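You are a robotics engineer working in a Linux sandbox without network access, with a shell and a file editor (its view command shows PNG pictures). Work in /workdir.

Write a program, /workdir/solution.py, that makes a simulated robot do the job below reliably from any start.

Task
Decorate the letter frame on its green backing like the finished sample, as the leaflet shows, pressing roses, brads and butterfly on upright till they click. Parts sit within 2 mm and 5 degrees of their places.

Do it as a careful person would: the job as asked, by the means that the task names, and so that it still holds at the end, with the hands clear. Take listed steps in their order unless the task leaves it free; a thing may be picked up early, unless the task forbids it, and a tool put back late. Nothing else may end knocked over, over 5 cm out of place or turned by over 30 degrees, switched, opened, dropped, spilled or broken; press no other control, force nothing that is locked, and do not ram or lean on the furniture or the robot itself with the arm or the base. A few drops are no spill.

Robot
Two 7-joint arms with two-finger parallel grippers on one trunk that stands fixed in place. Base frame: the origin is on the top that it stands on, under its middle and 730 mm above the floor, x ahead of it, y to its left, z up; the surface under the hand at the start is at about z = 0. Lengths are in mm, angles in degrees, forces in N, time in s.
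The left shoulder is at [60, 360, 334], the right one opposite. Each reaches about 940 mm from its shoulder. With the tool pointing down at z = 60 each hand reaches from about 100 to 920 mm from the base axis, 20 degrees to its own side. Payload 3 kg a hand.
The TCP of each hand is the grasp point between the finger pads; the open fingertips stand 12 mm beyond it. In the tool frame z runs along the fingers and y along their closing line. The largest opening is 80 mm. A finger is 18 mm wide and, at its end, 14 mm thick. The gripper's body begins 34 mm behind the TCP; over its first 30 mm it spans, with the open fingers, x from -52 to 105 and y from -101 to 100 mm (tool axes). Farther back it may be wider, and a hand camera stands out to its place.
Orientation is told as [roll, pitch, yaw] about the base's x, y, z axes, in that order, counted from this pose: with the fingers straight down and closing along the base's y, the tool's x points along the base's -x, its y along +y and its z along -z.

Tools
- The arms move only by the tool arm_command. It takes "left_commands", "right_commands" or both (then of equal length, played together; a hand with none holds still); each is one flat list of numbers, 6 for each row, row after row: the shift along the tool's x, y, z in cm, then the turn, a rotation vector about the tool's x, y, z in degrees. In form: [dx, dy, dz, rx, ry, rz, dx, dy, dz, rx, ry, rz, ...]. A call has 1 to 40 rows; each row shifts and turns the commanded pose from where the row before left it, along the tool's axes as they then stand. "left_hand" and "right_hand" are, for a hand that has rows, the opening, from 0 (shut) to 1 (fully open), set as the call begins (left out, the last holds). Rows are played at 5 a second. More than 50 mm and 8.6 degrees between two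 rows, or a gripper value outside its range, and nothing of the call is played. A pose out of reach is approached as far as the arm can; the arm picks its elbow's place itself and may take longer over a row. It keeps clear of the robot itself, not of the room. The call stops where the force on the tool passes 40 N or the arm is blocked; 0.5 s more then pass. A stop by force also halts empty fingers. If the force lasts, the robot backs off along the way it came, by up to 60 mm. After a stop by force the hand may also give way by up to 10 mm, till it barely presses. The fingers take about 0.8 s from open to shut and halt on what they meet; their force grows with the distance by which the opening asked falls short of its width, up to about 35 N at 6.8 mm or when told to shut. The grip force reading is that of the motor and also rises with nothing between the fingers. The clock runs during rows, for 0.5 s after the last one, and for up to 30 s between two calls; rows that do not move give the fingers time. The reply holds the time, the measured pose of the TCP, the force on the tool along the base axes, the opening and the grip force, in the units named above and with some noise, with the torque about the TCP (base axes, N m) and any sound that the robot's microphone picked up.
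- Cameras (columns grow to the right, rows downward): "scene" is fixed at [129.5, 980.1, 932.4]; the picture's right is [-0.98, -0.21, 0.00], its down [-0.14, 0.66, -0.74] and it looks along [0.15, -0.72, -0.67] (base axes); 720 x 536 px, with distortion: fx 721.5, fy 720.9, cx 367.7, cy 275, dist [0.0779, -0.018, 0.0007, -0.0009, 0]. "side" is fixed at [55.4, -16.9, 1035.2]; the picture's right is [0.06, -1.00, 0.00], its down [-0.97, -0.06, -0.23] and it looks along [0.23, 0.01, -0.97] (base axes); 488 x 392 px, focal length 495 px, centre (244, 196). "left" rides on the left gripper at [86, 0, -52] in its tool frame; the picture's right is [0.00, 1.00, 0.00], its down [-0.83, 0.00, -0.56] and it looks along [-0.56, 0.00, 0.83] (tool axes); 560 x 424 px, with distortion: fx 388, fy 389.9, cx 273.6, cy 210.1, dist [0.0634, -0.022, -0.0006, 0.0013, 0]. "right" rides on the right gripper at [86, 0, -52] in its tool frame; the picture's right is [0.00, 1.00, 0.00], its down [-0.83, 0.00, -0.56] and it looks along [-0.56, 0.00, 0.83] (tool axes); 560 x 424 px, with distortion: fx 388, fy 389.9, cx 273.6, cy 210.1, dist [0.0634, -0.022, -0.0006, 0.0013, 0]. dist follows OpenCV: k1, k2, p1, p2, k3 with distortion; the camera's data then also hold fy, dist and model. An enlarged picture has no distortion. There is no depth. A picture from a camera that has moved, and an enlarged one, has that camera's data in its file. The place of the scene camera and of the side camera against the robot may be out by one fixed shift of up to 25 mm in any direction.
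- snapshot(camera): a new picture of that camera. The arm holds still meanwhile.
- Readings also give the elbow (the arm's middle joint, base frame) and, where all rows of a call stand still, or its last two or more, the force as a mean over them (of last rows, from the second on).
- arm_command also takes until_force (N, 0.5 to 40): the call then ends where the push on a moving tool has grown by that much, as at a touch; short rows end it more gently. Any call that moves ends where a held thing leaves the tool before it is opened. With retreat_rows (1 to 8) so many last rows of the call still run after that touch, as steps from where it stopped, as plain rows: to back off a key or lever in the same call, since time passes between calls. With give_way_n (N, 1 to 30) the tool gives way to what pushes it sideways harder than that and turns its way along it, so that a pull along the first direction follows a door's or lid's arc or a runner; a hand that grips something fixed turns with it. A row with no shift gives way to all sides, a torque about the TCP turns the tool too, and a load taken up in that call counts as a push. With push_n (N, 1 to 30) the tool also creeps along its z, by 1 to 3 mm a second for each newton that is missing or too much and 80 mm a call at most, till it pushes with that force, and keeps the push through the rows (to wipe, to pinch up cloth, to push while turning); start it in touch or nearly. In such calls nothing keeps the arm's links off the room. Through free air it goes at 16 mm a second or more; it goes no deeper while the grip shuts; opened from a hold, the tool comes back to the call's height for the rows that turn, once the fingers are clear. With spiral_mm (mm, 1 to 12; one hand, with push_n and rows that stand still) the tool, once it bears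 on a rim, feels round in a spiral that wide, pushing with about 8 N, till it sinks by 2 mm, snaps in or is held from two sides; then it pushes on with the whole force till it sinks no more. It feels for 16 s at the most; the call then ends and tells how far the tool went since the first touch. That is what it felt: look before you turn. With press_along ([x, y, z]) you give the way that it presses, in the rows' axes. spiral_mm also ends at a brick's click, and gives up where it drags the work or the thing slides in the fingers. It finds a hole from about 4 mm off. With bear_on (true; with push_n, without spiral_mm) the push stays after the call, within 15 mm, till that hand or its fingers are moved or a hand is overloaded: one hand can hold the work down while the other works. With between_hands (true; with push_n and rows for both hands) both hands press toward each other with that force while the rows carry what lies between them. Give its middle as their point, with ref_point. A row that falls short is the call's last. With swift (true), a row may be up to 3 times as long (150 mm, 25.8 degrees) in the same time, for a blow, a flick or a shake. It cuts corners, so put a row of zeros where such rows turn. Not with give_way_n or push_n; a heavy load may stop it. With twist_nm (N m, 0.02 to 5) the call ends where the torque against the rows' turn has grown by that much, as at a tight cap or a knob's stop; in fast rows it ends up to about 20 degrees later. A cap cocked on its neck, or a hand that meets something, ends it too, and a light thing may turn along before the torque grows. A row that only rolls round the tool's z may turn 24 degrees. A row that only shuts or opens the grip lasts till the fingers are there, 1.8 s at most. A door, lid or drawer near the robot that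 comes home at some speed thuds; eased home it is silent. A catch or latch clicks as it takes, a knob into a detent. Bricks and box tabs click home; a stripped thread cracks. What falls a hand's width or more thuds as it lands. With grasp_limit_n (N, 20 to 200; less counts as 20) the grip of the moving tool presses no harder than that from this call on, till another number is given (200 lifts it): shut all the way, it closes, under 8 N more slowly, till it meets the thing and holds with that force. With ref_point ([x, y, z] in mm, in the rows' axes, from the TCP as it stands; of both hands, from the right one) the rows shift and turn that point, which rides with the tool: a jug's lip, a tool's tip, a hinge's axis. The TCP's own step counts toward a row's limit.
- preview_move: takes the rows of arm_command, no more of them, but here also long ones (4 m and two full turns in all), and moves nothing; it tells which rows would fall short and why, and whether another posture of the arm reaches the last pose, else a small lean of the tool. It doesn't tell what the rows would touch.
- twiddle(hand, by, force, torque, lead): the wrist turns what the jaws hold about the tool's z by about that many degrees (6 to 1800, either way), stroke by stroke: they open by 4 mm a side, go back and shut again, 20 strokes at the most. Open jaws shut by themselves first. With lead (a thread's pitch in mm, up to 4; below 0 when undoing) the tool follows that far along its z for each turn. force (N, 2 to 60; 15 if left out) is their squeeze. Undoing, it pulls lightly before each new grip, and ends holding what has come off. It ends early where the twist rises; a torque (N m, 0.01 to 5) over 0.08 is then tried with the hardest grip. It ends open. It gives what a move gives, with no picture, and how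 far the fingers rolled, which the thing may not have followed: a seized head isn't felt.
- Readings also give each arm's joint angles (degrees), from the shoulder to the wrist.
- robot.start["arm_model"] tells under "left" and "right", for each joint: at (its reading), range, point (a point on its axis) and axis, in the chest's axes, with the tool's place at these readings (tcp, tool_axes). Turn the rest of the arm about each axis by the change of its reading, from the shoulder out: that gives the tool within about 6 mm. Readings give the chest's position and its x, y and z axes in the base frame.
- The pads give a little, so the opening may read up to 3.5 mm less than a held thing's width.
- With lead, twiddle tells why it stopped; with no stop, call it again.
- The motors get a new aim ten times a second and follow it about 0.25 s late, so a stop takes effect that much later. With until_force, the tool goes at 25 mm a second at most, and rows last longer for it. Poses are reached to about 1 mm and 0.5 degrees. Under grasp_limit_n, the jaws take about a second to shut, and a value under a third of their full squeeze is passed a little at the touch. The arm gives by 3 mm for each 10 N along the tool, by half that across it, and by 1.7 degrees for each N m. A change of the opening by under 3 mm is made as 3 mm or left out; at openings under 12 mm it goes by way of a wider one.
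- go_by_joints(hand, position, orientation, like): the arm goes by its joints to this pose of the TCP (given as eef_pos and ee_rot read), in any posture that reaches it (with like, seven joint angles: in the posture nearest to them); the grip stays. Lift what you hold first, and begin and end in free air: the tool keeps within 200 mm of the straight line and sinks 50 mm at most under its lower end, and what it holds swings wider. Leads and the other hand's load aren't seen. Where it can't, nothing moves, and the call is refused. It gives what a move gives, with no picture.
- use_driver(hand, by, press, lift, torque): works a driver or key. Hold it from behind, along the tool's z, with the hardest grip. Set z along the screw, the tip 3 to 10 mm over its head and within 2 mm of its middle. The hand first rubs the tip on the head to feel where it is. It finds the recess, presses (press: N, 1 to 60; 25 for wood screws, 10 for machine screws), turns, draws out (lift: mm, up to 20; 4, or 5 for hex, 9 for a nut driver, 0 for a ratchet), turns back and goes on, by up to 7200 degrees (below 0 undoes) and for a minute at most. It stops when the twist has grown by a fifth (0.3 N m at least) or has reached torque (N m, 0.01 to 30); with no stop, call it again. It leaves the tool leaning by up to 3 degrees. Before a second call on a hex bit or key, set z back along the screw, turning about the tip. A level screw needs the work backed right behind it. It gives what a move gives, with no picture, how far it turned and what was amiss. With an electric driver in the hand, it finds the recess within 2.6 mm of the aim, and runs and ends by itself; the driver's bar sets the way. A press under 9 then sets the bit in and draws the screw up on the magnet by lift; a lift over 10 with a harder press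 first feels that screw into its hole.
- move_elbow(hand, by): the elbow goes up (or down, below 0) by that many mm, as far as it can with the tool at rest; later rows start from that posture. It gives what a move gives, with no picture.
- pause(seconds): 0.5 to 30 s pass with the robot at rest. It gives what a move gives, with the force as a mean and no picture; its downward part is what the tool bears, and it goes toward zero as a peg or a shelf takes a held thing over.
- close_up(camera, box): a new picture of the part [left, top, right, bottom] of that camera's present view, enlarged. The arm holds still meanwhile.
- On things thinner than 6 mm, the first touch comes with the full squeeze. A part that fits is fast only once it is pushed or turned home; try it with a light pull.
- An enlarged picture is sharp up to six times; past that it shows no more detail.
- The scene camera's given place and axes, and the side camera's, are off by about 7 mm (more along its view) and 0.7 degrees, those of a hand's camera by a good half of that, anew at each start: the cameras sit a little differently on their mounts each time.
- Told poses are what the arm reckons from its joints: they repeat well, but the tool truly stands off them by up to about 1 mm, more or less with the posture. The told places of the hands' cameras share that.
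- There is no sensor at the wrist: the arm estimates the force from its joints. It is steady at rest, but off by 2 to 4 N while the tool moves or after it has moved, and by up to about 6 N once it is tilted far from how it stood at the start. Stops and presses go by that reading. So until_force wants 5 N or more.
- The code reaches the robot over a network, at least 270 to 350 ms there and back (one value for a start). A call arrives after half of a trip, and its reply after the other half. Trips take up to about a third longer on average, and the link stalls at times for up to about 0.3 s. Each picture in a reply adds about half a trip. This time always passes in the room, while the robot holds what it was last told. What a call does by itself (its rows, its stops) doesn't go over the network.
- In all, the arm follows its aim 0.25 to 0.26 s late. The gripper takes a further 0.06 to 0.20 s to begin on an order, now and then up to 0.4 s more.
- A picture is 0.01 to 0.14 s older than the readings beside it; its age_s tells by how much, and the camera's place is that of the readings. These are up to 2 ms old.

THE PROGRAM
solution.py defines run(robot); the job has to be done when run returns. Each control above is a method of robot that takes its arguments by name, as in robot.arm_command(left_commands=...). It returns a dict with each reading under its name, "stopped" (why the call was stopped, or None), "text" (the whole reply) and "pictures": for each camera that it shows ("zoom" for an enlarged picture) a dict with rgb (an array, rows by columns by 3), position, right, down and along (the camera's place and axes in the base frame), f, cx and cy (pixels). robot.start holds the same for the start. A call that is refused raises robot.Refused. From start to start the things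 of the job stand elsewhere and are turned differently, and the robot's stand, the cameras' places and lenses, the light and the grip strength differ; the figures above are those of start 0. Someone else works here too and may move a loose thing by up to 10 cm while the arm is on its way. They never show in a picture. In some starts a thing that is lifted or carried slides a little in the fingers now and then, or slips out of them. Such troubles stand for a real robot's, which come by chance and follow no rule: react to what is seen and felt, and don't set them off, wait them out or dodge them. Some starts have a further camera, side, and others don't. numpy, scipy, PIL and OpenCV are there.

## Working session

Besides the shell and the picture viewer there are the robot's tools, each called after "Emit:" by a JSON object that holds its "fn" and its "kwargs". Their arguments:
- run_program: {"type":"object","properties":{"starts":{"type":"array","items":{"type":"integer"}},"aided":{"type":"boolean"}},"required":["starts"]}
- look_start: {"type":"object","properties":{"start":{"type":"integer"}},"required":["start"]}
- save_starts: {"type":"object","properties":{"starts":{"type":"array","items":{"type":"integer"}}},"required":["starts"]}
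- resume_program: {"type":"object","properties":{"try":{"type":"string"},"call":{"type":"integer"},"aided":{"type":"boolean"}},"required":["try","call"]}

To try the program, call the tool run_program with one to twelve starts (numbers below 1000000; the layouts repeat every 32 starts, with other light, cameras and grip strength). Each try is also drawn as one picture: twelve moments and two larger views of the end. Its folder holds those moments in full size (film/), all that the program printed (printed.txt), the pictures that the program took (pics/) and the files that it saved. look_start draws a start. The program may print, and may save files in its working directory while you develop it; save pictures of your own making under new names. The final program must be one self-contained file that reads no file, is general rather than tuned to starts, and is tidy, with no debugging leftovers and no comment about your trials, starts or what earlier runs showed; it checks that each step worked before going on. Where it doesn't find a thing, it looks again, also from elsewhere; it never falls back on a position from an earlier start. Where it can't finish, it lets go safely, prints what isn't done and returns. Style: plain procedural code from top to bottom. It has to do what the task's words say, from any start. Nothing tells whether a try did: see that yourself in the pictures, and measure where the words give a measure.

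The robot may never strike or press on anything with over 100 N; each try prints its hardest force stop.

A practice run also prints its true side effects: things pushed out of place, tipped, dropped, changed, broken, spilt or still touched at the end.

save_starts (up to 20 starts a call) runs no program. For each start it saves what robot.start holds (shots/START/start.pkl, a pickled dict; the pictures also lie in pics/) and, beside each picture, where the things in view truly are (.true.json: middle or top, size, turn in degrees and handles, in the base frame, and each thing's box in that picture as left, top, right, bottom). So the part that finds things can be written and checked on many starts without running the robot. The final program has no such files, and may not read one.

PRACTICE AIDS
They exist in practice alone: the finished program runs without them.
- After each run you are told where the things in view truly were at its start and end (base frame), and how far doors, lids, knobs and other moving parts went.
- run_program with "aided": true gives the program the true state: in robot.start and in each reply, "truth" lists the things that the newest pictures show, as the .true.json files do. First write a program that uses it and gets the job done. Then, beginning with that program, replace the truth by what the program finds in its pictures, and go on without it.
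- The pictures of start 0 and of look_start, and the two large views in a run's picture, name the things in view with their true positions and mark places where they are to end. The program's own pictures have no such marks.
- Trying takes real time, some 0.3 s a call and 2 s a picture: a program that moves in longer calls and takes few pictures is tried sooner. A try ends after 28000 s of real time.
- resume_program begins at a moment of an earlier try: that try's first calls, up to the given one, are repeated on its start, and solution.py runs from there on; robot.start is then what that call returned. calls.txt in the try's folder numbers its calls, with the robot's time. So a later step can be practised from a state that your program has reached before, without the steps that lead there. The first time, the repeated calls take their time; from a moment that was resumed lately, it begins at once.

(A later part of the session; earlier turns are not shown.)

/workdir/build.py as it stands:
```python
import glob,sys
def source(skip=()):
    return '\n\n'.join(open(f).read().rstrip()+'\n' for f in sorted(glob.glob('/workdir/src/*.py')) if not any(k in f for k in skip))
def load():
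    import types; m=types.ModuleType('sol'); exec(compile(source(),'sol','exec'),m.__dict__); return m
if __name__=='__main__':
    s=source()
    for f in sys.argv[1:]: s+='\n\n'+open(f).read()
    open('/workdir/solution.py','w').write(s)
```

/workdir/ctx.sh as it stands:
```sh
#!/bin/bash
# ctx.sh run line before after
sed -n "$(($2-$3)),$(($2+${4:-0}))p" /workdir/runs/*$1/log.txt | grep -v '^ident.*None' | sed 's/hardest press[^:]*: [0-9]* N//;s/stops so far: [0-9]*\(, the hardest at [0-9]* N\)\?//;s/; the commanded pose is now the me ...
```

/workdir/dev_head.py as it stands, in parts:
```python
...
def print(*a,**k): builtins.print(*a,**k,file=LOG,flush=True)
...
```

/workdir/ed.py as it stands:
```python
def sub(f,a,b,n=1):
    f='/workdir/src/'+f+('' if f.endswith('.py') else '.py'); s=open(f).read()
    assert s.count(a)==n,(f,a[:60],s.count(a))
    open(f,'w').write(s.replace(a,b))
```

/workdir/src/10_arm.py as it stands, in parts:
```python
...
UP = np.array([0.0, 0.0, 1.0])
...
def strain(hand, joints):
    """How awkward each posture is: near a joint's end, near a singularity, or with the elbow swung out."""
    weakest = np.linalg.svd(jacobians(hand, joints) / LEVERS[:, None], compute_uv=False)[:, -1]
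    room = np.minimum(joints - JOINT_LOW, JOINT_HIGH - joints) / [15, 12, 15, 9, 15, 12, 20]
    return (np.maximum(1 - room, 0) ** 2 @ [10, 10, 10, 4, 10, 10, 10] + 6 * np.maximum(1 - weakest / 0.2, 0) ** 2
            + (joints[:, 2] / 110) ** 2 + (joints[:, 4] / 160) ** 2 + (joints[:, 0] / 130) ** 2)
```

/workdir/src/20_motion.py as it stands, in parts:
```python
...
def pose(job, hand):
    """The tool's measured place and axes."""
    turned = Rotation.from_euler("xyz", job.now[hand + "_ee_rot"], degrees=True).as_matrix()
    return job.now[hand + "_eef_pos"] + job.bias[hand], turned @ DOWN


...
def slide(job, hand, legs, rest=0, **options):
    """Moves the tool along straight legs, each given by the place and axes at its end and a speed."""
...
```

```bash
cd /workdir && cat > t28.py <<'E'
import glob,re,numpy as np
for f in sorted(glob.glob('runs/03[0-3]*/log.txt')):
    L=open(f).read().split('\n')
    e=[i for i,l in enumerate(L) if l.startswith('SEAT frame')]
    if not e: continue
    L=L[:e[0]+1]
    cal=[l for l in L if l.startswith('CAL')]
    g=[i for i,l in enumerate(L) if l.startswith('goal')]
    if not g: continue
    base=[re.sub(r'base \[.*?\] backing ','',l) for l in L if l.startswith('base')][:2]
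    go=[l for l in L[:g[0]] if ' go_ ' in l][-1]
    J=re.findall(r'\[[-0-9,]*\]',go)[-1]
    touches=sum('STOP' in l for l in L[g[0]:])
    ins=[l for l in L if l.startswith('inspect frame')]
    print(f[5:17],go.split()[3],J,'touch',touches,'mounts',len(g),base,ins[-1][14:] if ins else '')
E
python3 t28.py | cut -c1-260
```

```text
030_start101 r [18,13,26,132,-10,36,-38] touch 0 mounts 1 ['[350.13,-5.39,14.0] -90.03 moved [0.0,0.0,0.0] s0.00', '[350.13,-5.71,14.01] -90.13 moved [-0.0,-0.31,0.01] s0.28'] [350.9,-5.4,13.1] yaw -90.0 tilt 0.4 s0.86 [0.8,1.7,0.0] 
030_start49/ r [15,8,26,140,-6,34,-45] touch 0 mounts 1 ['[349.82,-54.31,14.0] -90.09 moved [0.0,0.0,0.0] s0.00', '[349.82,-53.92,14.06] -90.37 moved [0.0,0.4,0.06] s0.31'] [349.9,-54.4,13.6] yaw -90.0 tilt 0.3 s0.89 [0.1,1.0,0.1] 
030_start70/ r [6,4,30,145,-3,33,-51] touch 0 mounts 1 ['[350.01,-104.79,14.0] -89.9 moved [0.0,0.0,0.0] s0.00', '[350.01,-105.1,13.97] -89.79 moved [0.0,-0.31,-0.03] s0.24'] [350.2,-105.1,13.1] yaw -89.9 tilt 0.6 s0.81 [0.4,2.1,0.0] 
030_start71/ r [28,13,36,134,-13,37,-15] touch 0 mounts 1 ['[350.05,95.11,14.0] -89.94 moved [0.0,0.0,0.0] s0.00', '[350.05,95.02,14.01] -90.05 moved [-0.0,-0.09,0.01] s0.31'] [349.9,94.9,13.6] yaw -89.9 tilt 0.3 s0.87 [0.3,1.1,0.0] 
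030_start77/ r [34,-6,5,157,0,30,38] touch 2 mounts 1 ['[350.33,-54.38,14.06] -90.18 moved [0.43,0.44,0.06] s0.57', '[351.06,-55.53,13.67] -89.44 moved [0.73,-1.15,-0.39] s0.50'] [351.0,-55.4,13.5] yaw -89.6 tilt 0.3 s0.70 [0.2,0.8,0.1] 
030_start82/ r [39,11,14,134,-5,36,56] touch 1 mounts 1 ['[350.25,-5.14,14.02] -89.8 moved [0.12,-0.12,0.02] s0.82', '[350.12,-5.14,14.25] -89.72 moved [-0.12,-0.0,0.23] s0.73'] [349.8,-5.4,13.3] yaw -89.7 tilt 0.3 s0.87 [0.5,1.6,0.0] 
030_start88/ r [17,-2,44,150,3,32,-33] touch 0 mounts 1 ['[349.44,-5.33,14.0] -89.96 moved [0.0,0.0,0.0] s0.00', '[349.44,-5.38,13.95] -90.04 moved [-0.0,-0.05,-0.05] s0.22'] [348.6,-4.9,13.1] yaw -89.9 tilt 0.3 s0.82 [0.9,1.5,0.1] 
030_start96/ r [60,-2,-17,151,-1,31,44] touch 1 mounts 1 ['[349.68,-5.17,13.97] -90.19 moved [-0.19,-0.05,-0.03] s0.55', '[350.08,-5.57,13.9] -89.85 moved [0.4,-0.4,-0.07] s0.47'] [349.8,-5.8,13.6] yaw -90.3 tilt 0.1 s0.88 [0.4,0.5,0.4] 
032_start129 r [26,-9,10,160,3,30,32] touch 7 mounts 2 ['[349.58,-204.83,14.0] -89.97 moved [-0.19,0.32,-0.0] s0.74', '[349.59,-204.43,13.98] -90.24 moved [0.01,0.41,-0.02] s0.52'] [349.3,-204.4,13.6] yaw -89.8 tilt 0.2 s0.83 [0.2,1.0,0.1] 
032_start130 r [5,3,31,145,-4,32,-51] touch 0 mounts 1 ['[350.78,-104.81,14.0] -90.33 moved [0.0,0.0,0.0] s0.00', '[350.78,-104.46,14.0] -90.37 moved [0.0,0.35,0.0] s0.32'] [351.3,-104.6,14.1] yaw -90.3 tilt 0.3 s0.86 [0.6,0.8,0.0] 
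032_start131 r [41,11,12,134,-4,35,56] touch 0 mounts 1 ['[350.4,-4.18,14.0] -90.47 moved [0.25,0.51,-0.0] s0.82', '[350.38,-4.5,14.01] -90.15 moved [-0.02,-0.32,0.01] s0.62'] [350.9,-4.2,14.2] yaw -90.1 tilt 0.1 s0.85 [0.6,0.5,0.0] 
032_start139 r [5,3,31,145,-4,32,-51] touch 1 mounts 1 ['[350.01,-105.21,14.0] -89.81 moved [0.0,0.0,0.0] s0.00', '[350.01,-105.73,14.0] -89.71 moved [0.0,-0.52,-0.0] s0.27'] [349.8,-105.1,13.7] yaw -89.9 tilt 0.4 s0.81 [0.2,1.1,0.1] 
032_start143 r [25,-9,10,160,3,29,34] touch 4 mounts 1 ['[350.2,-205.34,14.0] -90.31 moved [-0.65,-0.63,-0.0] s0.80', '[350.03,-205.38,13.98] -90.38 moved [-0.17,-0.04,-0.02] s0.70'] [350.5,-205.0,13.3] yaw -90.4 tilt 0.2 s0.73 [0.5,1.2,0.1] 
032_start149 r [24,10,28,137,-7,35,57] touch 0 mounts 1 ['[350.63,95.29,14.0] -89.98 moved [0.62,0.38,0.0] s0.80', '[350.63,94.78,13.97] -89.69 moved [0.0,-0.51,-0.03] s0.63'] [350.8,95.3,13.8] yaw -89.9 tilt 0.3 s0.78 [0.5,0.8,0.2] 
032_start151 r [15,8,25,140,-6,34,-45] touch 1 mounts 1 ['[350.07,-54.98,14.0] -90.01 moved [0.0,0.0,0.0] s0.00', '[350.07,-54.91,14.0] -90.04 moved [0.0,0.07,-0.0] s0.24'] [349.9,-54.3,13.9] yaw -90.2 tilt 0.4 s0.88 [0.7,0.9,0.2] 
032_start156 r [19,12,26,133,-9,35,-38] touch 0 mounts 1 ['[350.41,-5.11,14.0] -89.96 moved [0.0,0.0,0.0] s0.00', '[350.41,-4.14,14.0] -89.82 moved [-0.0,0.97,0.0] s0.29'] [351.3,-3.9,14.0] yaw -90.1 tilt 0.4 s0.87 [1.5,0.9,0.2] 
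032_start159 r [-2,3,38,146,-4,32,-51] touch 1 mounts 1 ['[351.26,-105.29,14.0] -90.27 moved [0.0,0.0,0.0] s0.00', '[351.26,-104.41,14.0] -90.34 moved [0.0,0.88,0.0] s0.28'] [351.9,-105.1,13.7] yaw -90.3 tilt 0.5 s0.89 [0.7,1.1,0.0] 
032_start49/ r [13,8,27,139,-6,34,-45] touch 0 mounts 1 ['[349.78,-54.49,14.0] -90.07 moved [0.0,0.0,0.0] s0.00', '[349.78,-54.54,14.0] -90.1 moved [-0.0,-0.05,-0.0] s0.32'] [349.7,-54.2,13.8] yaw -90.1 tilt 0.5 s0.81 [0.3,1.0,0.0] 
032_start71/ l [31,-10,3,162,1,28,33] touch 0 mounts 1 ['[350.03,95.13,14.0] -89.96 moved [0.0,0.0,0.0] s0.00', '[350.13,95.65,14.0] -90.21 moved [0.1,0.52,-0.0] s0.64'] [350.4,95.8,13.8] yaw -90.2 tilt 0.3 s0.84 [0.5,0.8,0.1] 
032_start88/ r [19,-2,42,151,4,31,-33] touch 0 mounts 1 ['[349.42,-5.43,14.0] -89.94 moved [0.0,0.0,0.0] s0.00', '[349.42,-5.19,14.0] -89.89 moved [-0.0,0.24,0.0] s0.22'] [349.3,-5.0,13.6] yaw -89.9 tilt 0.3 s0.78 [0.4,0.9,0.1] 
033_start129 r [22,-10,14,160,4,30,32] touch 0 mounts 1 ['[349.47,-204.76,14.0] -89.75 moved [-0.29,0.28,-0.0] s0.68', '[349.52,-205.06,14.02] -89.6 moved [0.05,-0.3,0.02] s0.52'] [349.6,-205.1,13.5] yaw -89.7 tilt 0.3 s0.82 [0.1,1.1,0.1] 
033_start130 l [40,23,12,114,-8,43,-33] touch 0 mounts 1 ['[350.95,-104.78,14.0] -90.35 moved [0.0,0.0,0.0] s0.00', '[350.95,-104.84,14.0] -89.97 moved [-0.0,-0.06,0.0] s0.31'] [351.3,-105.1,13.3] yaw -90.0 tilt 0.4 s0.77 [0.4,1.7,0.3] 
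033_start139 r [1,3,35,145,-4,32,-52] touch 0 mounts 1 ['[349.99,-105.13,14.0] -89.79 moved [0.0,0.0,0.0] s0.00', '[349.99,-105.06,14.0] -89.9 moved [-0.0,0.07,0.0] s0.27'] [350.4,-105.5,14.1] yaw -89.6 tilt 0.2 s0.83 [0.5,0.6,0.2] 
033_start143 r [42,-9,-7,160,-4,29,38] touch 24 mounts 2 ['[349.89,-204.95,14.0] -90.66 moved [-0.86,-0.39,-0.0] s0.74', '[349.77,-205.42,14.01] -90.38 moved [-0.13,-0.47,0.01] s0.67'] [350.5,-205.6,13.4] yaw -90.3 tilt 0.5 s0.68 [2.1,1.6,0.5] 
033_start151 r [16,8,24,139,-5,34,-46] touch 1 mounts 1 ['[350.13,-54.98,14.0] -89.98 moved [0.0,0.0,0.0] s0.00', '[350.13,-54.65,14.0] -89.99 moved [-0.0,0.33,0.0] s0.25'] [349.7,-54.9,13.8] yaw -90.0 tilt 0.6 s0.82 [0.4,1.1,0.0] 
033_start156 r [19,13,26,132,-9,36,-38] touch 1 mounts 1 ['[350.31,-5.03,14.0] -89.96 moved [0.0,0.0,0.0] s0.00', '[350.31,-4.45,14.0] -89.7 moved [-0.0,0.57,0.0] s0.29'] [351.1,-4.5,13.9] yaw -90.1 tilt 0.5 s0.85 [0.9,1.2,0.1] 
033_start159 r [-3,3,38,146,-4,32,-51] touch 1 mounts 1 ['[351.24,-105.22,14.0] -90.24 moved [0.0,0.0,0.0] s0.00', '[351.24,-104.8,14.0] -90.39 moved [0.0,0.42,0.0] s0.28'] [351.5,-104.7,13.9] yaw -90.4 tilt 0.5 s0.88 [0.5,0.9,0.1] 
033_start164 r [26,9,26,137,-7,34,57] touch 0 mounts 1 ['[350.07,94.27,14.0] -90.05 moved [-0.08,-0.28,-0.0] s0.69', '[350.01,94.4,14.0] -90.11 moved [-0.06,0.13,0.0] s0.62'] [350.1,94.2,13.8] yaw -90.0 tilt 0.3 s0.87 [0.2,0.7,0.1] 
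033_start168 r [28,-10,7,161,2,29,33] touch 0 mounts 1 ['[348.96,-204.87,13.99] -89.81 moved [-0.7,0.06,-0.01] s0.78', '[348.95,-204.49,13.97] -90.03 moved [-0.02,0.38,-0.02] s0.65'] [349.3,-204.9,13.2] yaw -89.8 tilt 0.2 s0.86 [0.6,1.0,0.2] 
033_start169 r [28,9,24,137,-7,35,57] touch 0 mounts 1 ['[350.84,95.53,14.0] -90.11 moved [0.25,0.35,0.0] s0.63', '[350.88,95.33,14.0] -90.0 moved [0.04,-0.21,-0.01] s0.60'] [350.9,95.7,14.2] yaw -90.1 tilt 0.2 s0.78 [0.4,0.6,0.1] 
033_start170 l [27,13,18,131,-7,36,-39] touch 1 mounts 1 ['[350.16,-5.5,14.0] -89.95 moved [0.0,0.0,0.0] s0.00', '[350.16,-5.75,14.0] -90.25 moved [-0.0,-0.24,-0.0] s0.23'] [350.1,-6.4,13.5] yaw -89.8 tilt 0.4 s0.81 [0.9,1.3,0.1] 
033_start172 r [28,-10,8,160,3,29,33] touch 0 mounts 1 ['[350.23,-205.07,14.0] -90.03 moved [-0.02,0.11,0.0] s0.59', '[349.95,-204.76,13.98] -90.02 moved [-0.28,0.31,-0.02] s0.37'] [349.9,-204.5,14.0] yaw -90.0 tilt 0.2 s0.87 [0.3,0.3,0.0] 
```

```bash
cd /workdir && cat > t29.py <<'E'
import glob,re,numpy as np
rows=[]
for f in sorted(glob.glob('runs/03[0-3]*/log.txt')):
    L=open(f).read().split('\n'); J=None
    for i,l in enumerate(L):
        if ' go_ ' in l: J=eval(re.findall(r'\[[-0-9,]*\]',l)[-1])
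        if l.startswith('goal') and J and len(J)==7:
            g=np.array(eval(l[5:])); m=re.findall(r'\[[-0-9.,]*\]',L[i+1])
            if len(m)<3: continue
            p=np.array(eval(m[1])); 
            j=i+1; t=0
            while not L[j].startswith(('inspect','Setback')) and j<len(L)-1: t+='STOP' in L[j]; j+=1
            miss=L[j].startswith('Setback')
            rows.append((*J,np.hypot(*(p-g)[:2]),t,miss,int(f[14:17].strip('/'))))
R=np.array(rows,float)
for lo,hi in((0,90),(90,120),(120,135),(135,145),(145,152),(152,158),(158,163),(163,170)):
    s=R[(R[:,3]>=lo)&(R[:,3]<hi)]; print(lo,hi,len(s),'err mean %.2f p90 %.2f'%(s[:,7].mean(),np.percentile(s[:,7],90)),'touch %.2f miss %.2f'%(s[:,8].mean(),s[:,9].mean()))
for lo,hi in((-20,20),(20,26),(26,32),(32,40),(40,60),(60,180)):
    s=R[(R[:,5]>=lo)&(R[:,5]<hi)]; print('J6',lo,hi,len(s),'err mean %.2f p90 %.2f'%(s[:,7].mean(),np.percentile(s[:,7],90)),'touch %.2f miss %.2f'%(s[:,8].mean(),s[:,9].mean()))
for st in np.unique(R[:,10]):
    s=R[R[:,10]==st]; print(int(st),'%.2f'%s[:,7].mean(),end='; ')
E
python3 t29.py
```

```text
0 90 8 err mean 0.33 p90 0.44 touch 0.88 miss 0.00
90 120 78 err mean 0.43 p90 0.68 touch 0.23 miss 0.06
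120 135 117 err mean 0.48 p90 0.79 touch 0.40 miss 0.01
135 145 93 err mean 0.46 p90 0.78 touch 0.71 miss 0.00
145 152 64 err mean 0.43 p90 0.70 touch 0.48 miss 0.02
152 158 75 err mean 0.41 p90 0.75 touch 0.68 miss 0.00
158 163 44 err mean 0.43 p90 0.70 touch 1.30 miss 0.00
163 170 8 err mean 0.49 p90 0.75 touch 1.38 miss 0.00/workdir/t29.py:19: RuntimeWarning: Mean of empty slice.
  s=R[(R[:,5]>=lo)&(R[:,5]<hi)]; print('J6',lo,hi,len(s),'err mean %.2f p90 %.2f'%(s[:,7].mean(),np.percentile(s[:,7],90)),'touch %.2f miss %.2f'%(s[:,8].mean(),s[:,9].mean()))
numpy/_core/_methods.py:144: RuntimeWarning: invalid value encountered in scalar divide
  ret = ret.dtype.type(ret / rcount)
Traceback (most recent call last):
  File "/workdir/t29.py", line 19, in <module>
    s=R[(R[:,5]>=lo)&(R[:,5]<hi)]; print('J6',lo,hi,len(s),'err mean %.2f p90 %.2f'%(s[:,7].mean(),np.percentile(s[:,7],90)),'touch %.2f miss %.2f'%(s[:,8].mean(),s[:,9].mean()))
                                                                                                   ~~~~~~~~~~~~~^^^^^^^^^^^
IndexError: index -1 is out of bounds for axis 0 with size 0
```

```bash
cd /workdir && python3 - <<'E'
from ed import sub
sub('10_arm',"[15, 12, 15, 9, 15, 12, 20]","[15, 12, 15, 18, 15, 12, 20]")
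sub('10_arm',"[10, 10, 10, 4, 10, 10, 10]","[10, 10, 10, 5, 10, 10, 10]")
sub('70_handling',"p = pose(job, hand)[0] - 1.3 * UP\n        slide(job, hand, [(p, R, 10)","p = pose(job, hand)[0] - 2.2 * UP\n        slide(job, hand, [(p, R, 10)")
E
for s in 151 159 168; do for n in $(grep -n "missed its peg" runs/033_start$s/log.txt | cut -d: -f1); do W=150 ./ctx.sh 033_start$s $n 10 0; done; done
```

```text
hold 108 collar shift [0.01,0.02,0.05] turn [-0.1,-0.1,-0.1] s0.81 at [-0,-2.6,14.4] axis [0.006,0,-1]
 [276] t499.5 go_ l [405.3,-121.5,167.2] [-0.2,0,-34.6] F[-1.4,-0.8,1.1] o47.7/0.8 [33,21,22,118,-11,43,27] 
 [277] t500.5 arm l [405.1,-121.8,166.9] [-0.1,0.2,-34.7] F[-1.4,-0.8,1.1] o47.7/0.9 
base [109] frame [350.75,-55.26,14.02] -89.51 moved [0.24,-0.08,0] s0.82
 [279] t502.6 arm l [392.5,-113.3,81.8] [0,0.4,-34.2] F[-1.8,0.8,1.5] o47.7/0.5 
base [109, 110] frame [350.62,-55.6,14.04] -89.36 moved [-0.13,-0.34,0.01] s0.73
hold 111 collar shift [0.02,-0.01,0.02] turn [-0.1,0,-0.1] s0.77 at [-0,-2.6,14.4] axis [0.006,-0.001,-1]
goal [392.8,-113,36.9]
 [282] t506.9 arm l [393.4,-113.1,47.1] [0,0.3,-34.2] F[-1.9,-0.8,0.8] o47.7/0.3 
hold 112 collar shift [1.72,-0.02,-1.74] turn [1.5,9.1,0] s0.79 at [2.4,-2.7,12.7] axis [-0.152,0.025,-0.988]
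Setback: the collar has missed its peg
--
hold 89 collar shift [-0.01,-0.05,0.06] turn [-0.1,-0.1,-0.1] s0.79 at [-0.3,-2.6,14.3] axis [0.01,-0,-1]
 [227] t401.5 go_ l [406.2,-171.2,166.8] [-0.1,0.8,-34.3] F[-1.7,-0.3,0.3] o48.0/0.5 [47,27,11,107,-6,47,26] 
 [228] t402.7 arm l [406.1,-171.6,166.8] [0,0.8,-34.6] F[-1.7,-0.3,0.5] o48.0/0.4 
base [90] frame [351.7,-105.97,14.03] -89.83 moved [0.06,-0.89,0.09] s0.83
 [230] t405.0 arm l [393.5,-163.1,82] [0,0.8,-34.6] F[-0.8,-0.4,1.2] o48.0/0.9 
base [90, 91] frame [351.72,-105.66,14.01] -89.95 moved [0.02,0.31,-0.02] s0.76
hold 92 collar shift [0.02,0,0.03] turn [-0.1,-0.1,-0.1] s0.79 at [-0.3,-2.6,14.4] axis [0.011,-0.002,-1]
goal [393.1,-163.4,36.6]
 [233] t409.4 arm l [392.8,-163.4,46.8] [0,0.8,-34.6] F[-2,-1.4,0.6] o48.0/0.1 
hold 93 collar shift [0.97,-0.23,-3.23] turn [7.9,-2.7,-0.1] s0.80 at [0.5,-3.4,11.1] axis [0.058,0.135,-0.989]
Setback: the collar has missed its peg
--
hold 98 collar shift [0,0.02,0.11] turn [-0.2,-0,-0.1] s0.77 at [-0.2,-2.6,14.1] axis [0.006,-0.003,-1]
 [257] t450.5 go_ l [405.6,-171.9,167] [-0.1,0.1,-34.5] F[-0.9,-0.1,0.2] o48.0/0.2 [44,27,13,108,-8,46,28] 
 [258] t451.5 arm l [405.5,-171.5,166.4] [-0.1,0.2,-34.7] F[-1,0,0.2] o48.0/0.8 
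base [99] frame [351.62,-105.84,14.03] -89.83 moved [-0.1,-0.18,0.02] s0.82
 [260] t453.9 arm l [393,-163.4,81.4] [0,0.2,-34.7] F[-1.8,0.3,1.4] o48.0/0.7 
base [99, 100] frame [351.69,-105.72,14.05] -89.87 moved [0.07,0.12,0.02] s0.81
hold 101 collar shift [0.01,-0.03,-0.04] turn [-0,0,-0.1] s0.80 at [-0.2,-2.6,14.1] axis [0.006,-0.004,-1]
goal [393.2,-163.4,36.3]
 [263] t458.2 arm l [392.2,-163.6,45.9] [0,0.2,-34.7] F[0.2,-1.6,2.2] o48.0/0.0 
hold 102 collar shift [0.62,-0.12,-3.8] turn [9.2,2.8,0.2] s0.74 at [0.6,-3.4,10.2] axis [-0.042,0.157,-0.987]
Setback: the collar has missed its peg
--
hold 123 collar shift [-0.01,0.02,0.1] turn [-0,0,0] s0.82 at [-0.3,2.6,14.7] axis [0.011,0.001,-1]
 [347] t616.6 go_ l [326.7,-160.8,166.6] [0.1,0.9,-70.9] F[-0.9,0,2] o48.2/0.3 [35,22,29,118,-15,44,2] 
 [348] t617.7 arm l [326.7,-160.7,166.6] [0.1,0.8,-70.7] F[-1,0,1.8] o48.2/0.5 
base [124] frame [349.94,-205.27,13.95] -90.1 moved [0.14,0.19,-0.07] s0.84
 [350] t620.1 arm l [321.1,-145.8,81.4] [0.1,0.5,-70.6] F[-1.1,-0.4,0.5] o48.2/0.8 
base [124, 125] frame [349.95,-205.23,13.94] -90.11 moved [0.02,0.04,-0.01] s0.88
hold 126 collar shift [-0,0.01,0] turn [-0.2,-0.1,-0] s0.74 at [-0.3,2.7,14.7] axis [0.012,-0.003,-1]
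goal [321.6,-145.9,36.6]
 [353] t624.5 arm l [321.1,-145.7,46] [0.1,0.5,-70.6] F[0.2,-1.2,1] o48.0/0.8 
hold 127 collar shift [1.24,0.02,-1.55] turn [-1,-5.4,-0.1] s0.83 at [0.6,2.8,13.1] axis [0.106,-0.019,-0.994]
Setback: the collar has missed its peg
--
hold 132 collar shift [-0.01,0.01,0.04] turn [0.1,-0.2,-0] s0.74 at [0.3,-2.6,14.5] axis [0.013,-0,-1]
 [377] t664.9 go_ l [321.4,-161.8,166.7] [0.1,0.6,-106.9] F[1.2,0,2.1] o48.2/0.2 [36,21,28,119,-16,43,-33] 
 [378] t666.0 arm l [321.4,-161.2,166.8] [0.1,0.6,-106.8] F[0.5,-0.4,1.9] o48.2/0.6 
base [133] frame [349.36,-205.55,14.07] -90.1 moved [-0.59,-0.32,0.12] s0.86
 [380] t668.4 arm l [326,-146.4,81.6] [0.1,0.6,-106.8] F[0,-1.7,-0.6] o48.2/0.7 
base [133, 134] frame [349.41,-205.46,14.11] -90.11 moved [0.05,0.09,0.05] s0.86
hold 135 collar shift [0.01,0.02,0.04] turn [-0.2,0,0] s0.78 at [0.3,-2.6,14.6] axis [0.012,-0.004,-1]
goal [325.9,-146.7,36.6]
 [383] t672.9 arm l [325.6,-146.2,46.4] [0.1,0.6,-106.8] F[0.9,-0.6,1.8] o48.2/0.0 
hold 136 collar shift [1.54,-0.07,-4.83] turn [6.9,8.4,-1] s0.71 at [2.5,-3.1,9.7] axis [-0.134,0.116,-0.984]
Setback: the collar has missed its peg
--
```

```bash
cd /workdir && (OMP_NUM_THREADS=1 timeout 560 python3 t7.py 0 16 > /tmp/a.txt 2>&1 & OMP_NUM_THREADS=1 timeout 560 python3 t7.py 16 32 > /tmp/b.txt 2>&1; wait); cat /tmp/a.txt /tmp/b.txt | cut -c1-110
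```

```text
0 curled swirl [197.0, -359.0, 6.0] r 137 tilt 11 r cost 27 lean 52 stage
0 steel brad [258.0, 118.0, 6.0] r 310 tilt 0 l cost 19 lean 25 stage
0 steel brad [160.0, 29.0, 0.0] r 342 tilt 0 l cost 20 lean 45 stage
0 teal rose [157.0, -256.0, 0.0] r 140 tilt 0 l cost 19 lean 49 stage
1 curled swirl [162.0, -424.0, 6.0] r 123 tilt 25 r cost 24 lean 52 stage
1 long swirl [425.0, -561.0, 6.0] r 418 tilt 9 r cost 19 lean 25 stage
1 teal rose [179.0, -348.0, 6.0] r 119 tilt 0 l cost 23 lean 54 stage
1 teal rose [162.0, -264.0, 8.0] r 138 tilt 64 r cost 29 lean 52 stage
1 cream rose [166.0, -571.0, 6.0] r 239 tilt 2 r cost 19 lean 52 stage
2 butterfly [217.0, 268.0, 0.0] r 181 tilt 1 l cost 20 lean 49 stage
2 collar [160.0, -84.0, 0.0] r 291 tilt 7 l cost 28 lean -11 stage
2 pearl [262.0, 292.0, 8.0] r 212 tilt 98 r cost 65 lean 0 stage
2 brass brad [159.0, 198.0, 0.0] r 187 tilt 0 r cost 20 lean 49 stage
2 teal rose [208.0, -452.0, 6.0] r 176 tilt 0 r cost 20 lean 52 stage
2 teal rose [322.0, -475.0, 0.0] r 288 tilt 0 r cost 17 lean 0 direct
2 teal rose [163.0, -288.0, 8.0] r 124 tilt 62 l cost 73 lean 54 stage
3 long swirl [470.0, -372.0, 6.0] r 410 tilt 9 r cost 26 lean 0 stage
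3 pearl [130.0, -45.0, 8.0] r 319 tilt 98 r cost 67 lean 49 stage
3 pink rose [221.0, -337.0, 6.0] r 162 tilt 0 l cost 19 lean 45 stage
3 cream rose [179.0, -274.0, 6.0] r 145 tilt 0 l cost 19 lean 52 stage
4 long swirl [463.0, -265.0, 6.0] r 413 tilt 9 r cost 24 lean 25 stage
4 butterfly [178.0, 252.0, 6.0] r 157 tilt 0 r cost 21 lean 52 stage
4 brass brad [235.0, 309.0, 6.0] r 181 tilt 0 l cost 19 lean 52 stage
4 steel brad [159.0, 202.0, 0.0] r 183 tilt 0 r cost 20 lean 45 stage
4 steel brad [218.0, 465.0, 0.0] r 192 tilt 0 l cost 19 lean 52 stage
4 cream rose [312.0, -284.0, 4.0] r 262 tilt 38 l cost 19 lean -11 stage
5 butterfly [212.0, 346.0, 6.0] r 153 tilt 0 r cost 25 lean 45 stage
5 steel brad [163.0, -29.0, 6.0] r 343 tilt 40 l cost 29 lean 0 stage
5 teal rose [402.0, -386.0, 8.0] r 344 tilt 63 l cost 19 lean -11 stage
6 butterfly [182.0, 254.0, 6.0] r 160 tilt 0 r cost 20 lean 45 stage
6 collar [227.0, -387.0, 6.0] r 170 tilt 0 l cost 19 lean 45 stage
6 teal rose [218.0, -479.0, 0.0] r 200 tilt 0 r cost 21 lean 45 stage
6 teal rose [164.0, -226.0, 8.0] r 167 tilt 64 l cost 63 lean 45 stage
6 teal rose [222.0, -305.0, 6.0] r 170 tilt 0 l cost 19 lean 45 stage
6 pink rose [284.0, -461.0, 6.0] r 247 tilt 0 l cost 19 lean 49 stage
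7 butterfly [180.0, 449.0, 6.0] r 151 tilt 0 l cost 21 lean 52 stage
7 pearl [511.0, 75.0, 15.0] r 532 tilt 167 l cost 127 lean -11 stage
7 steel brad [204.0, 293.0, 6.0] r 157 tilt 0 l cost 20 lean 52 stage
7 steel brad [214.0, 189.0, 6.0] r 227 tilt 0 r cost 20 lean 25 stage
7 teal rose [158.0, -90.0, 8.0] r 284 tilt 62 l cost 22 lean -11 stage
7 pink rose [159.0, -273.0, 0.0] r 129 tilt 0 l cost 21 lean 52 stage
8 long swirl [197.0, -534.0, 6.0] r 224 tilt 0 r cost 19 lean 52 stage
8 collar [317.0, -416.0, 6.0] r 264 tilt 0 l cost 19 lean -22 stage
8 teal rose [204.0, -228.0, 6.0] r 193 tilt 0 l cost 19 lean 25 stage
8 teal rose [174.0, -470.0, 6.0] r 161 tilt 0 r cost 21 lean 52 stage
8 pink rose [203.0, -280.0, 6.0] r 162 tilt 0 l cost 20 lean 25 stage
8 cream rose [292.0, -501.0, 6.0] r 273 tilt 0 r cost 19 lean 52 stage
9 long swirl [159.0, -186.0, 0.0] r 197 tilt 9 l cost 19 lean 45 stage
9 butterfly [177.0, 280.0, 6.0] r 140 tilt 0 l cost 21 lean 52 stage
9 steel brad [179.0, 219.0, 6.0] r 182 tilt 0 l cost 19 lean 52 stage
10 butterfly [260.0, 339.0, 6.0] r 200 tilt 0 l cost 21 lean 52 stage
10 collar [195.0, -295.0, 6.0] r 149 tilt 0 l cost 19 lean 49 stage
10 cream rose [168.0, -196.0, 4.0] r 193 tilt 38 l cost 22 lean 25 stage
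11 pearl [164.0, 269.0, 0.0] r 136 tilt 0 r cost 21 lean 49 stage
11 steel brad [58.0, -53.0, 0.0] r 303 tilt 0 l cost 23 lean 49 stage
11 teal rose [229.0, -345.0, 6.0] r 169 tilt 0 l cost 19 lean 45 stage
11 teal rose [157.0, -130.0, 7.0] r 247 tilt 59 l cost 20 lean -11 stage
11 teal rose [159.0, -239.0, 8.0] r 154 tilt 62 r cost 28 lean 52 stage
11 pink rose [214.0, -464.0, 6.0] r 188 tilt 0 r cost 20 lean 52 stage
12 long swirl [428.0, -523.0, 6.0] r 404 tilt 0 r cost 19 lean 25 stage
12 collar [310.0, -455.0, 6.0] r 269 tilt 0 l cost 19 lean 45 stage
12 brass brad [155.0, 102.0, 0.0] r 272 tilt 0 l cost 18 lean 49 stage
12 steel brad [178.0, -227.0, 6.0] r 175 tilt 0 l cost 19 lean 25 stage
12 steel brad [173.0, 167.0, 0.0] r 221 tilt 0 l cost 18 lean 49 stage
12 teal rose [160.0, -173.0, 0.0] r 209 tilt 0 l cost 19 lean 25 stage
12 teal rose [220.0, -475.0, 6.0] r 199 tilt 0 r cost 19 lean 52 stage
12 pink rose [184.0, -328.0, 6.0] r 127 tilt 0 l cost 21 lean 54 stage
12 cream rose [182.0, -536.0, 6.0] r 217 tilt 0 r cost 19 lean 52 stage
13 curled swirl [158.0, -264.0, 0.0] r 135 tilt 11 l cost 34 lean 49 stage
13 butterfly [162.0, 192.0, 6.0] r 194 tilt 24 l cost 19 lean 52 stage
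13 pearl [149.0, 15.0, 13.0] r 353 tilt 137 l cost 55 lean -11 stage
13 pink rose [155.0, -425.0, 0.0] r 117 tilt 0 r cost 28 lean 54 stage
14 long swirl [362.0, -530.0, 6.0] r 348 tilt 0 r cost 19 lean 45 stage
14 collar [310.0, -455.0, 6.0] r 269 tilt 0 l cost 19 lean 45 stage
14 teal rose [233.0, -408.0, 6.0] r 181 tilt 0 l cost 19 lean 45 stage
14 pink rose [196.0, -242.0, 6.0] r 178 tilt 0 l cost 19 lean 25 stage
14 cream rose [200.0, -512.0, 6.0] r 209 tilt 0 r cost 19 lean 52 stage
15 curled swirl [168.0, -283.0, 6.0] r 131 tilt 25 l cost 34 lean 49 stage
15 long swirl [388.0, -450.0, 6.0] r 342 tilt 0 r cost 19 lean 45 stage
15 butterfly [162.0, 149.0, 0.0] r 231 tilt 2 l cost 23 lean 49 stage
15 collar [184.0, -201.0, 6.0] r 199 tilt 0 l cost 19 lean 25 stage
15 collar [290.0, -454.0, 6.0] r 250 tilt 0 r cost 19 lean 52 stage
15 brass brad [214.0, -252.0, 6.0] r 186 tilt 0 l cost 15 lean 0 direct
15 steel brad [285.0, 169.0, 0.0] r 293 tilt 0 l cost 18 lean 49 stage
15 steel brad [157.0, 71.0, 0.0] r 301 tilt 0 l cost 18 lean 49 stage
15 teal rose [250.0, -368.0, 6.0] r 190 tilt 0 l cost 15 lean 0 direct
15 teal rose [156.0, -457.0, 0.0] r 139 tilt 0 r cost 22 lean 52 stage
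15 pink rose [237.0, -524.0, 6.0] r 244 tilt 0 r cost 19 lean 49 stage
15 cream rose [340.0, -572.0, 4.0] r 353 tilt 38 r cost 20 lean 25 stage
staged 86 time 0.4609374711290002 3.6572813987731934
16 butterfly [182.0, 331.0, 6.0] r 125 tilt 0 r cost 28 lean 54 stage
16 steel brad [487.0, 136.0, 6.0] r 481 tilt 0 l cost 19 lean -11 stage
16 teal rose [159.0, -192.0, 0.0] r 192 tilt 0 l cost 19 lean 49 stage
16 pink rose [214.0, -330.0, 6.0] r 156 tilt 0 l cost 19 lean 45 stage
17 collar [160.0, -133.0, 0.0] r 245 tilt 7 l cost 19 lean 25 stage
17 brass brad [200.0, 235.0, 6.0] r 185 tilt 0 l cost 19 lean 52 stage
17 steel brad [209.0, 314.0, 4.0] r 155 tilt 24 r cost 29 lean 45 stage
17 steel brad [159.0, 202.0, 0.0] r 183 tilt 0 r cost 20 lean 49 stage
17 teal rose [178.0, -306.0, 6.0] r 128 tilt 0 l cost 20 lean 54 stage
17 pink rose [209.0, -398.0, 6.0] r 155 tilt 0 l cost 19 lean 45 stage
18 butterfly [215.0, 303.0, 6.0] r 164 tilt 0 l cost 24 lean 54 stage
18 steel brad [155.0, 280.0, 0.0] r 122 tilt 0 r cost 28 lean 52 stage
18 teal rose [190.0, -319.0, 6.0] r 135 tilt 0 l cost 19 lean 52 stage
18 cream rose [172.0, -229.0, 6.0] r 170 tilt 0 l cost 19 lean 52 stage
19 butterfly [160.0, 227.0, 0.0] r 164 tilt 2 r cost 20 lean 49 stage
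19 pearl [315.0, 469.0, 0.0] r 279 tilt 0 l cost 18 lean 52 stage
20 butterfly [213.0, 428.0, 6.0] r 169 tilt 0 l cost 24 lean 52 stage
20 steel brad [159.0, 432.0, 0.0] r 125 tilt 0 l cost 29 lean 52 stage
20 teal rose [164.0, -93.0, 8.0] r 284 tilt 62 l cost 20 lean -11 stage
20 cream rose [225.0, -286.0, 4.0] r 180 tilt 38 l cost 27 lean 25 stage
21 butterfly [196.0, 345.0, 6.0] r 137 tilt 0 r cost 20 lean 52 stage
21 steel brad [237.0, 458.0, 5.0] r 205 tilt 34 l cost 30 lean 49 stage
21 teal rose [151.0, 147.0, 8.0] r 229 tilt 62 r cost 32 lean 52 stage
22 long swirl [462.0, -367.0, 6.0] r 402 tilt 9 r cost 27 lean 0 stage
22 butterfly [219.0, 226.0, 6.0] r 206 tilt 0 r cost 21 lean 25 stage
22 pearl [150.0, 18.0, 8.0] r 350 tilt 98 l cost 64 lean 45 stage
22 steel brad [159.0, 275.0, 0.0] r 128 tilt 0 r cost 23 lean 49 stage
22 teal rose [158.0, -191.0, 0.0] r 192 tilt 0 l cost 19 lean 49 stage
22 teal rose [207.0, -322.0, 6.0] r 151 tilt 0 l cost 19 lean 49 stage
22 teal rose [186.0, -379.0, 0.0] r 128 tilt 0 l cost 22 lean 52 stage
23 long swirl [467.0, -415.0, 6.0] r 412 tilt 9 r cost 28 lean 0 stage
23 butterfly [192.0, 288.0, 6.0] r 149 tilt 0 l cost 20 lean 52 stage
23 brass brad [156.0, 23.0, 0.0] r 347 tilt 0 l cost 18 lean 45 stage
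23 teal rose [189.0, -392.0, 6.0] r 134 tilt 0 l cost 21 lean 52 stage
23 pink rose [269.0, -414.0, 6.0] r 217 tilt 0 l cost 19 lean -22 stage
23 cream rose [160.0, -244.0, 4.0] r 150 tilt 38 l cost 56 lean 49 stage
24 butterfly [176.0, 292.0, 6.0] r 133 tilt 0 r cost 26 lean 54 stage
24 collar [199.0, -346.0, 6.0] r 139 tilt 0 l cost 23 lean 45 stage
24 steel brad [140.0, -9.0, 11.0] r 356 tilt 180 l cost 59 lean 45 stage
25 long swirl [450.0, -436.0, 6.0] r 398 tilt 0 r cost 14 lean 0 direct
25 butterfly [160.0, 215.0, 0.0] r 173 tilt 2 r cost 26 lean 45 stage
25 collar [233.0, -356.0, 6.0] r 173 tilt 0 l cost 19 lean 49 stage
25 collar [281.0, -455.0, 6.0] r 242 tilt 0 r cost 21 lean 45 stage
25 pearl [194.0, 268.0, 0.0] r 161 tilt 0 l cost 21 lean 45 stage
25 steel brad [159.0, 28.0, 0.0] r 343 tilt 0 l cost 19 lean 49 stage
25 teal rose [150.0, -139.0, 8.0] r 235 tilt 64 l cost 21 lean -11 stage
25 pink rose [160.0, -451.0, 0.0] r 138 tilt 0 r cost 22 lean 52 stage
26 butterfly [180.0, 413.0, 6.0] r 133 tilt 0 r cost 24 lean 45 stage
26 collar [183.0, -280.0, 0.0] r 145 tilt 5 l cost 22 lean 45 stage
26 collar [157.0, -118.0, 0.0] r 257 tilt 6 l cost 19 lean 25 stage
26 brass brad [237.0, 309.0, 6.0] r 183 tilt 0 l cost 19 lean 52 stage
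26 steel brad [203.0, 346.0, 6.0] r 143 tilt 0 r cost 20 lean 52 stage
27 long swirl [458.0, -323.0, 0.0] r 400 tilt 9 l cost 20 lean 0 direct
27 butterfly [201.0, 396.0, 6.0] r 146 tilt 0 l cost 21 lean 52 stage
27 steel brad [162.0, 47.0, 4.0] r 326 tilt 24 l cost 21 lean 28 stage
27 teal rose [395.0, -327.0, 8.0] r 336 tilt 62 l cost 19 lean -11 stage
27 teal rose [161.0, -110.0, 7.0] r 267 tilt 59 l cost 21 lean -11 stage
28 curled swirl [457.0, -380.0, 0.0] r 398 tilt 0 r cost 21 lean 0 direct
28 butterfly [200.0, 337.0, 6.0] r 141 tilt 0 r cost 20 lean 52 stage
28 collar [219.0, -310.0, 6.0] r 166 tilt 0 l cost 19 lean 45 stage
28 pearl [161.0, 159.0, 0.0] r 222 tilt 0 l cost 19 lean 49 stage
28 steel brad [203.0, 251.0, 6.0] r 178 tilt 0 l cost 19 lean 52 stage
28 cream rose [159.0, -207.0, 4.0] r 180 tilt 38 l cost 30 lean 25 stage
29 long swirl [406.0, -458.0, 6.0] r 360 tilt 14 r cost 16 lean 0 direct
29 butterfly [181.0, 213.0, 6.0] r 188 tilt 0 l cost 19 lean 52 stage
29 teal rose [235.0, -417.0, 6.0] r 185 tilt 0 l cost 19 lean 45 stage
29 teal rose [174.0, -300.0, 6.0] r 127 tilt 0 l cost 21 lean 54 stage
30 long swirl [469.0, -230.0, 6.0] r 428 tilt 0 l cost 21 lean 25 stage
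30 butterfly [222.0, 380.0, 6.0] r 163 tilt 0 l cost 20 lean 52 stage
30 steel brad [156.0, 211.0, 0.0] r 174 tilt 0 r cost 20 lean 49 stage
30 steel brad [174.0, 434.0, 6.0] r 138 tilt 0 l cost 20 lean 52 stage
30 teal rose [195.0, -254.0, 6.0] r 169 tilt 0 l cost 19 lean 45 stage
31 butterfly [156.0, 214.0, 0.0] r 171 tilt 1 r cost 20 lean 49 stage
31 pearl [128.0, 17.0, 8.0] r 347 tilt 98 l cost 32 lean 49 stage
31 brass brad [173.0, -223.0, 6.0] r 175 tilt 0 l cost 19 lean 45 stage
31 teal rose [199.0, -299.0, 6.0] r 150 tilt 0 l cost 19 lean 52 stage
31 teal rose [321.0, -471.0, 7.0] r 285 tilt 59 r cost 21 lean -22 stage
31 teal rose [208.0, -407.0, 6.0] r 156 tilt 0 l cost 19 lean 45 stage
31 pink rose [188.0, -456.0, 6.0] r 162 tilt 0 r cost 21 lean 52 stage
staged 78 time 0.4374717250466347 5.471921682357788
```

```bash
cd /workdir
python3 build.py dev_head.py && OMP_NUM_THREADS=1 timeout 500 python3 mock.py 15 1 0 | tail -5; grep -E "Setback|Not done|All parts|Traceback|drag" /tmp/mock15/log.txt | head -20
```

```text
drag curled swirl [166.8,-285.0,0.4] yaw -167.6 tilt 2.8 left [168.7,-285.0,10.9] [2.0,2.4,14.7] yaw 50 lean 49 cost 11.9 shift [0.0,30.0,0.0]
Not done: the cream rose at [-60.0, -26.0] is missing
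```

```bash
cd /workdir && grep -E "SEAT|LOOSE" /tmp/mock15/log.txt | cut -c1-900 | tail -22; grep -n "cream" /tmp/mock15/log.txt | head; wc -l mock.py
```

```text
LOOSE 10 [('frame', '[407.0,135.0,9.0]', 1, 646), ('steel brad', '[285.0,169.0,0.0]', 2, 45), ('steel brad', '[157.0,71.0,0.0]', 3, 49), ('butterfly', '[162.0,149.0,0.0]', 1, 114), ('pearl', '[300.0,-69.0,6.0]', 5, 35), ('brass brad', '[214.0,-252.0,6.0]', 4, 53), ('pearl', '[483.0,-166.0,6.0]', 4, 32), ('teal rose', '[155.0,-117.0,0.0]', 3, 85), ('collar', '[184.0,-201.0,6.0]', 1, 146), ('curled swirl', '[167.0,-285.0,0.0]', 3, 75)]
LOOSE 14 [('frame', '[407.0,135.0,9.0]', 1, 646), ('steel brad', '[285.0,169.0,0.0]', 2, 45), ('steel brad', '[157.0,71.0,0.0]', 3, 49), ('butterfly', '[162.0,149.0,0.0]', 1, 114), ('pearl', '[300.0,-69.0,6.0]', 5, 35), ('brass brad', '[214.0,-252.0,6.0]', 4, 53), ('pearl', '[483.0,-166.0,6.0]', 4, 32), ('teal rose', '[155.0,-117.0,0.0]', 3, 85), ('collar', '[184.0,-201.0,6.0]', 1, 146), ('curled swirl', '[167.0,-285.0,0.0]', 3, 75), ('teal rose', '[156.0,-457.0,0.0]', 3, 83), ('letter', '[383.0,-359.0,6.0]', 0, 212), ('teal rose', '[250.0,-368.0,6.0]', 2, 79), ('pink rose', '[237.0,-524.0,6.0]', 2, 110)]
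SEAT frame [0.0,0.0,0.0] t 114.0 real 24 cpu 25 call 87 OK [0.0,0.0,0.0] yaw -0.0 tilt 0.0 [0.0,0.0,0.0] s0.82 
SEAT curled swirl [-65.0,70.0,8.0] t 202.2 real 70 cpu 71 call 139 OK [0.0,0.0,0.0] yaw -0.0 tilt 0.0 [0.0,0.0,0.0] s0.87 
SEAT long swirl [65.0,-60.0,8.0] t 326.6 real 79 cpu 80 call 217 OK [0.0,0.0,0.0] yaw 0.2 tilt 0.0 [0.0,0.0,0.2] s0.85 
SEAT letter [0.0,0.0,0.0] t 366.7 real 82 cpu 82 call 242 OK [0.0,0.0,0.0] yaw 0.0 tilt 0.0 [0.0,0.0,0.0] s0.81 
SEAT butterfly [0.0,81.0,8.0] t 462.9 real 89 cpu 89 call 300 OK [0.0,0.0,0.0] yaw -0.0 tilt 0.0 [0.0,0.0,0.0] s0.80 
SEAT collar [60.0,40.0,8.0] t 554.3 real 97 cpu 97 call 360 OK [0.0,0.0,0.0] yaw -0.1 tilt 0.0 [0.0,0.0,0.1] s0.87 
SEAT collar [-60.0,-26.0,8.0] t 653.0 real 117 cpu 117 call 423 OK [0.0,0.0,0.0] yaw 0.0 tilt 0.0 [0.0,0.0,0.0] s0.88 
SEAT pearl [70.0,78.0,8.0] t 686.9 real 120 cpu 120 call 446 OK [0.0,0.0,0.0] yaw 0.4 tilt 0.0 [0.0,0.0,0.4] s0.98 
SEAT pearl [47.0,89.0,8.0] t 727.1 real 122 cpu 122 call 472 OK [0.0,0.0,0.0] yaw 0.4 tilt 0.0 [0.0,0.0,0.4] s0.98 
SEAT brass brad [-20.0,-75.0,8.0] t 813.0 real 128 cpu 128 call 525 OK [0.0,0.0,0.0] yaw -0.3 tilt 0.0 [0.0,0.0,0.3] s0.95 
SEAT steel brad [4.0,-75.0,8.0] t 898.3 real 134 cpu 134 call 578 OK [0.0,0.0,0.0] yaw -0.1 tilt 0.0 [0.0,0.0,0.1] s0.93 
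SEAT steel brad [28.0,-75.0,8.0] t 985.6 real 141 cpu 141 call 633 OK [0.0,0.0,0.0] yaw -0.3 tilt 0.0 [0.0,0.0,0.3] s0.93 
SEAT teal rose [-62.0,21.0,8.0] t 1026.0 real 144 cpu 143 call 659 OK [0.0,0.0,0.0] yaw -0.1 tilt 0.0 [0.0,0.0,0.1] s0.91 
SEAT teal rose [63.0,-5.0,8.0] t 1108.5 real 165 cpu 165 call 708 OK [0.0,0.0,0.0] yaw -0.1 tilt 0.0 [0.0,0.0,0.1] s0.90 
SEAT teal rose [-55.0,-78.0,8.0] t 1151.6 real 168 cpu 167 call 735 OK [0.0,0.0,0.0] yaw 0.0 tilt 0.0 [0.0,0.0,0.0] s0.89 
SEAT pink rose [60.0,40.0,16.0] t 1226.2 real 185 cpu 185 call 781 OK [0.0,0.0,0.0] yaw -0.1 tilt 0.0 [0.0,0.0,0.1] s0.85 
SEAT cream rose [-60.0,-26.0,16.0] t 1287.9 real 191 cpu 190 call 824 MISSING 
1012:SEAT cream rose [-60.0,-26.0,16.0] t 1287.9 real 191 cpu 190 call 824 MISSING 
1018:Not done: the cream rose at [-60.0, -26.0] is missing
92 mock.py
```

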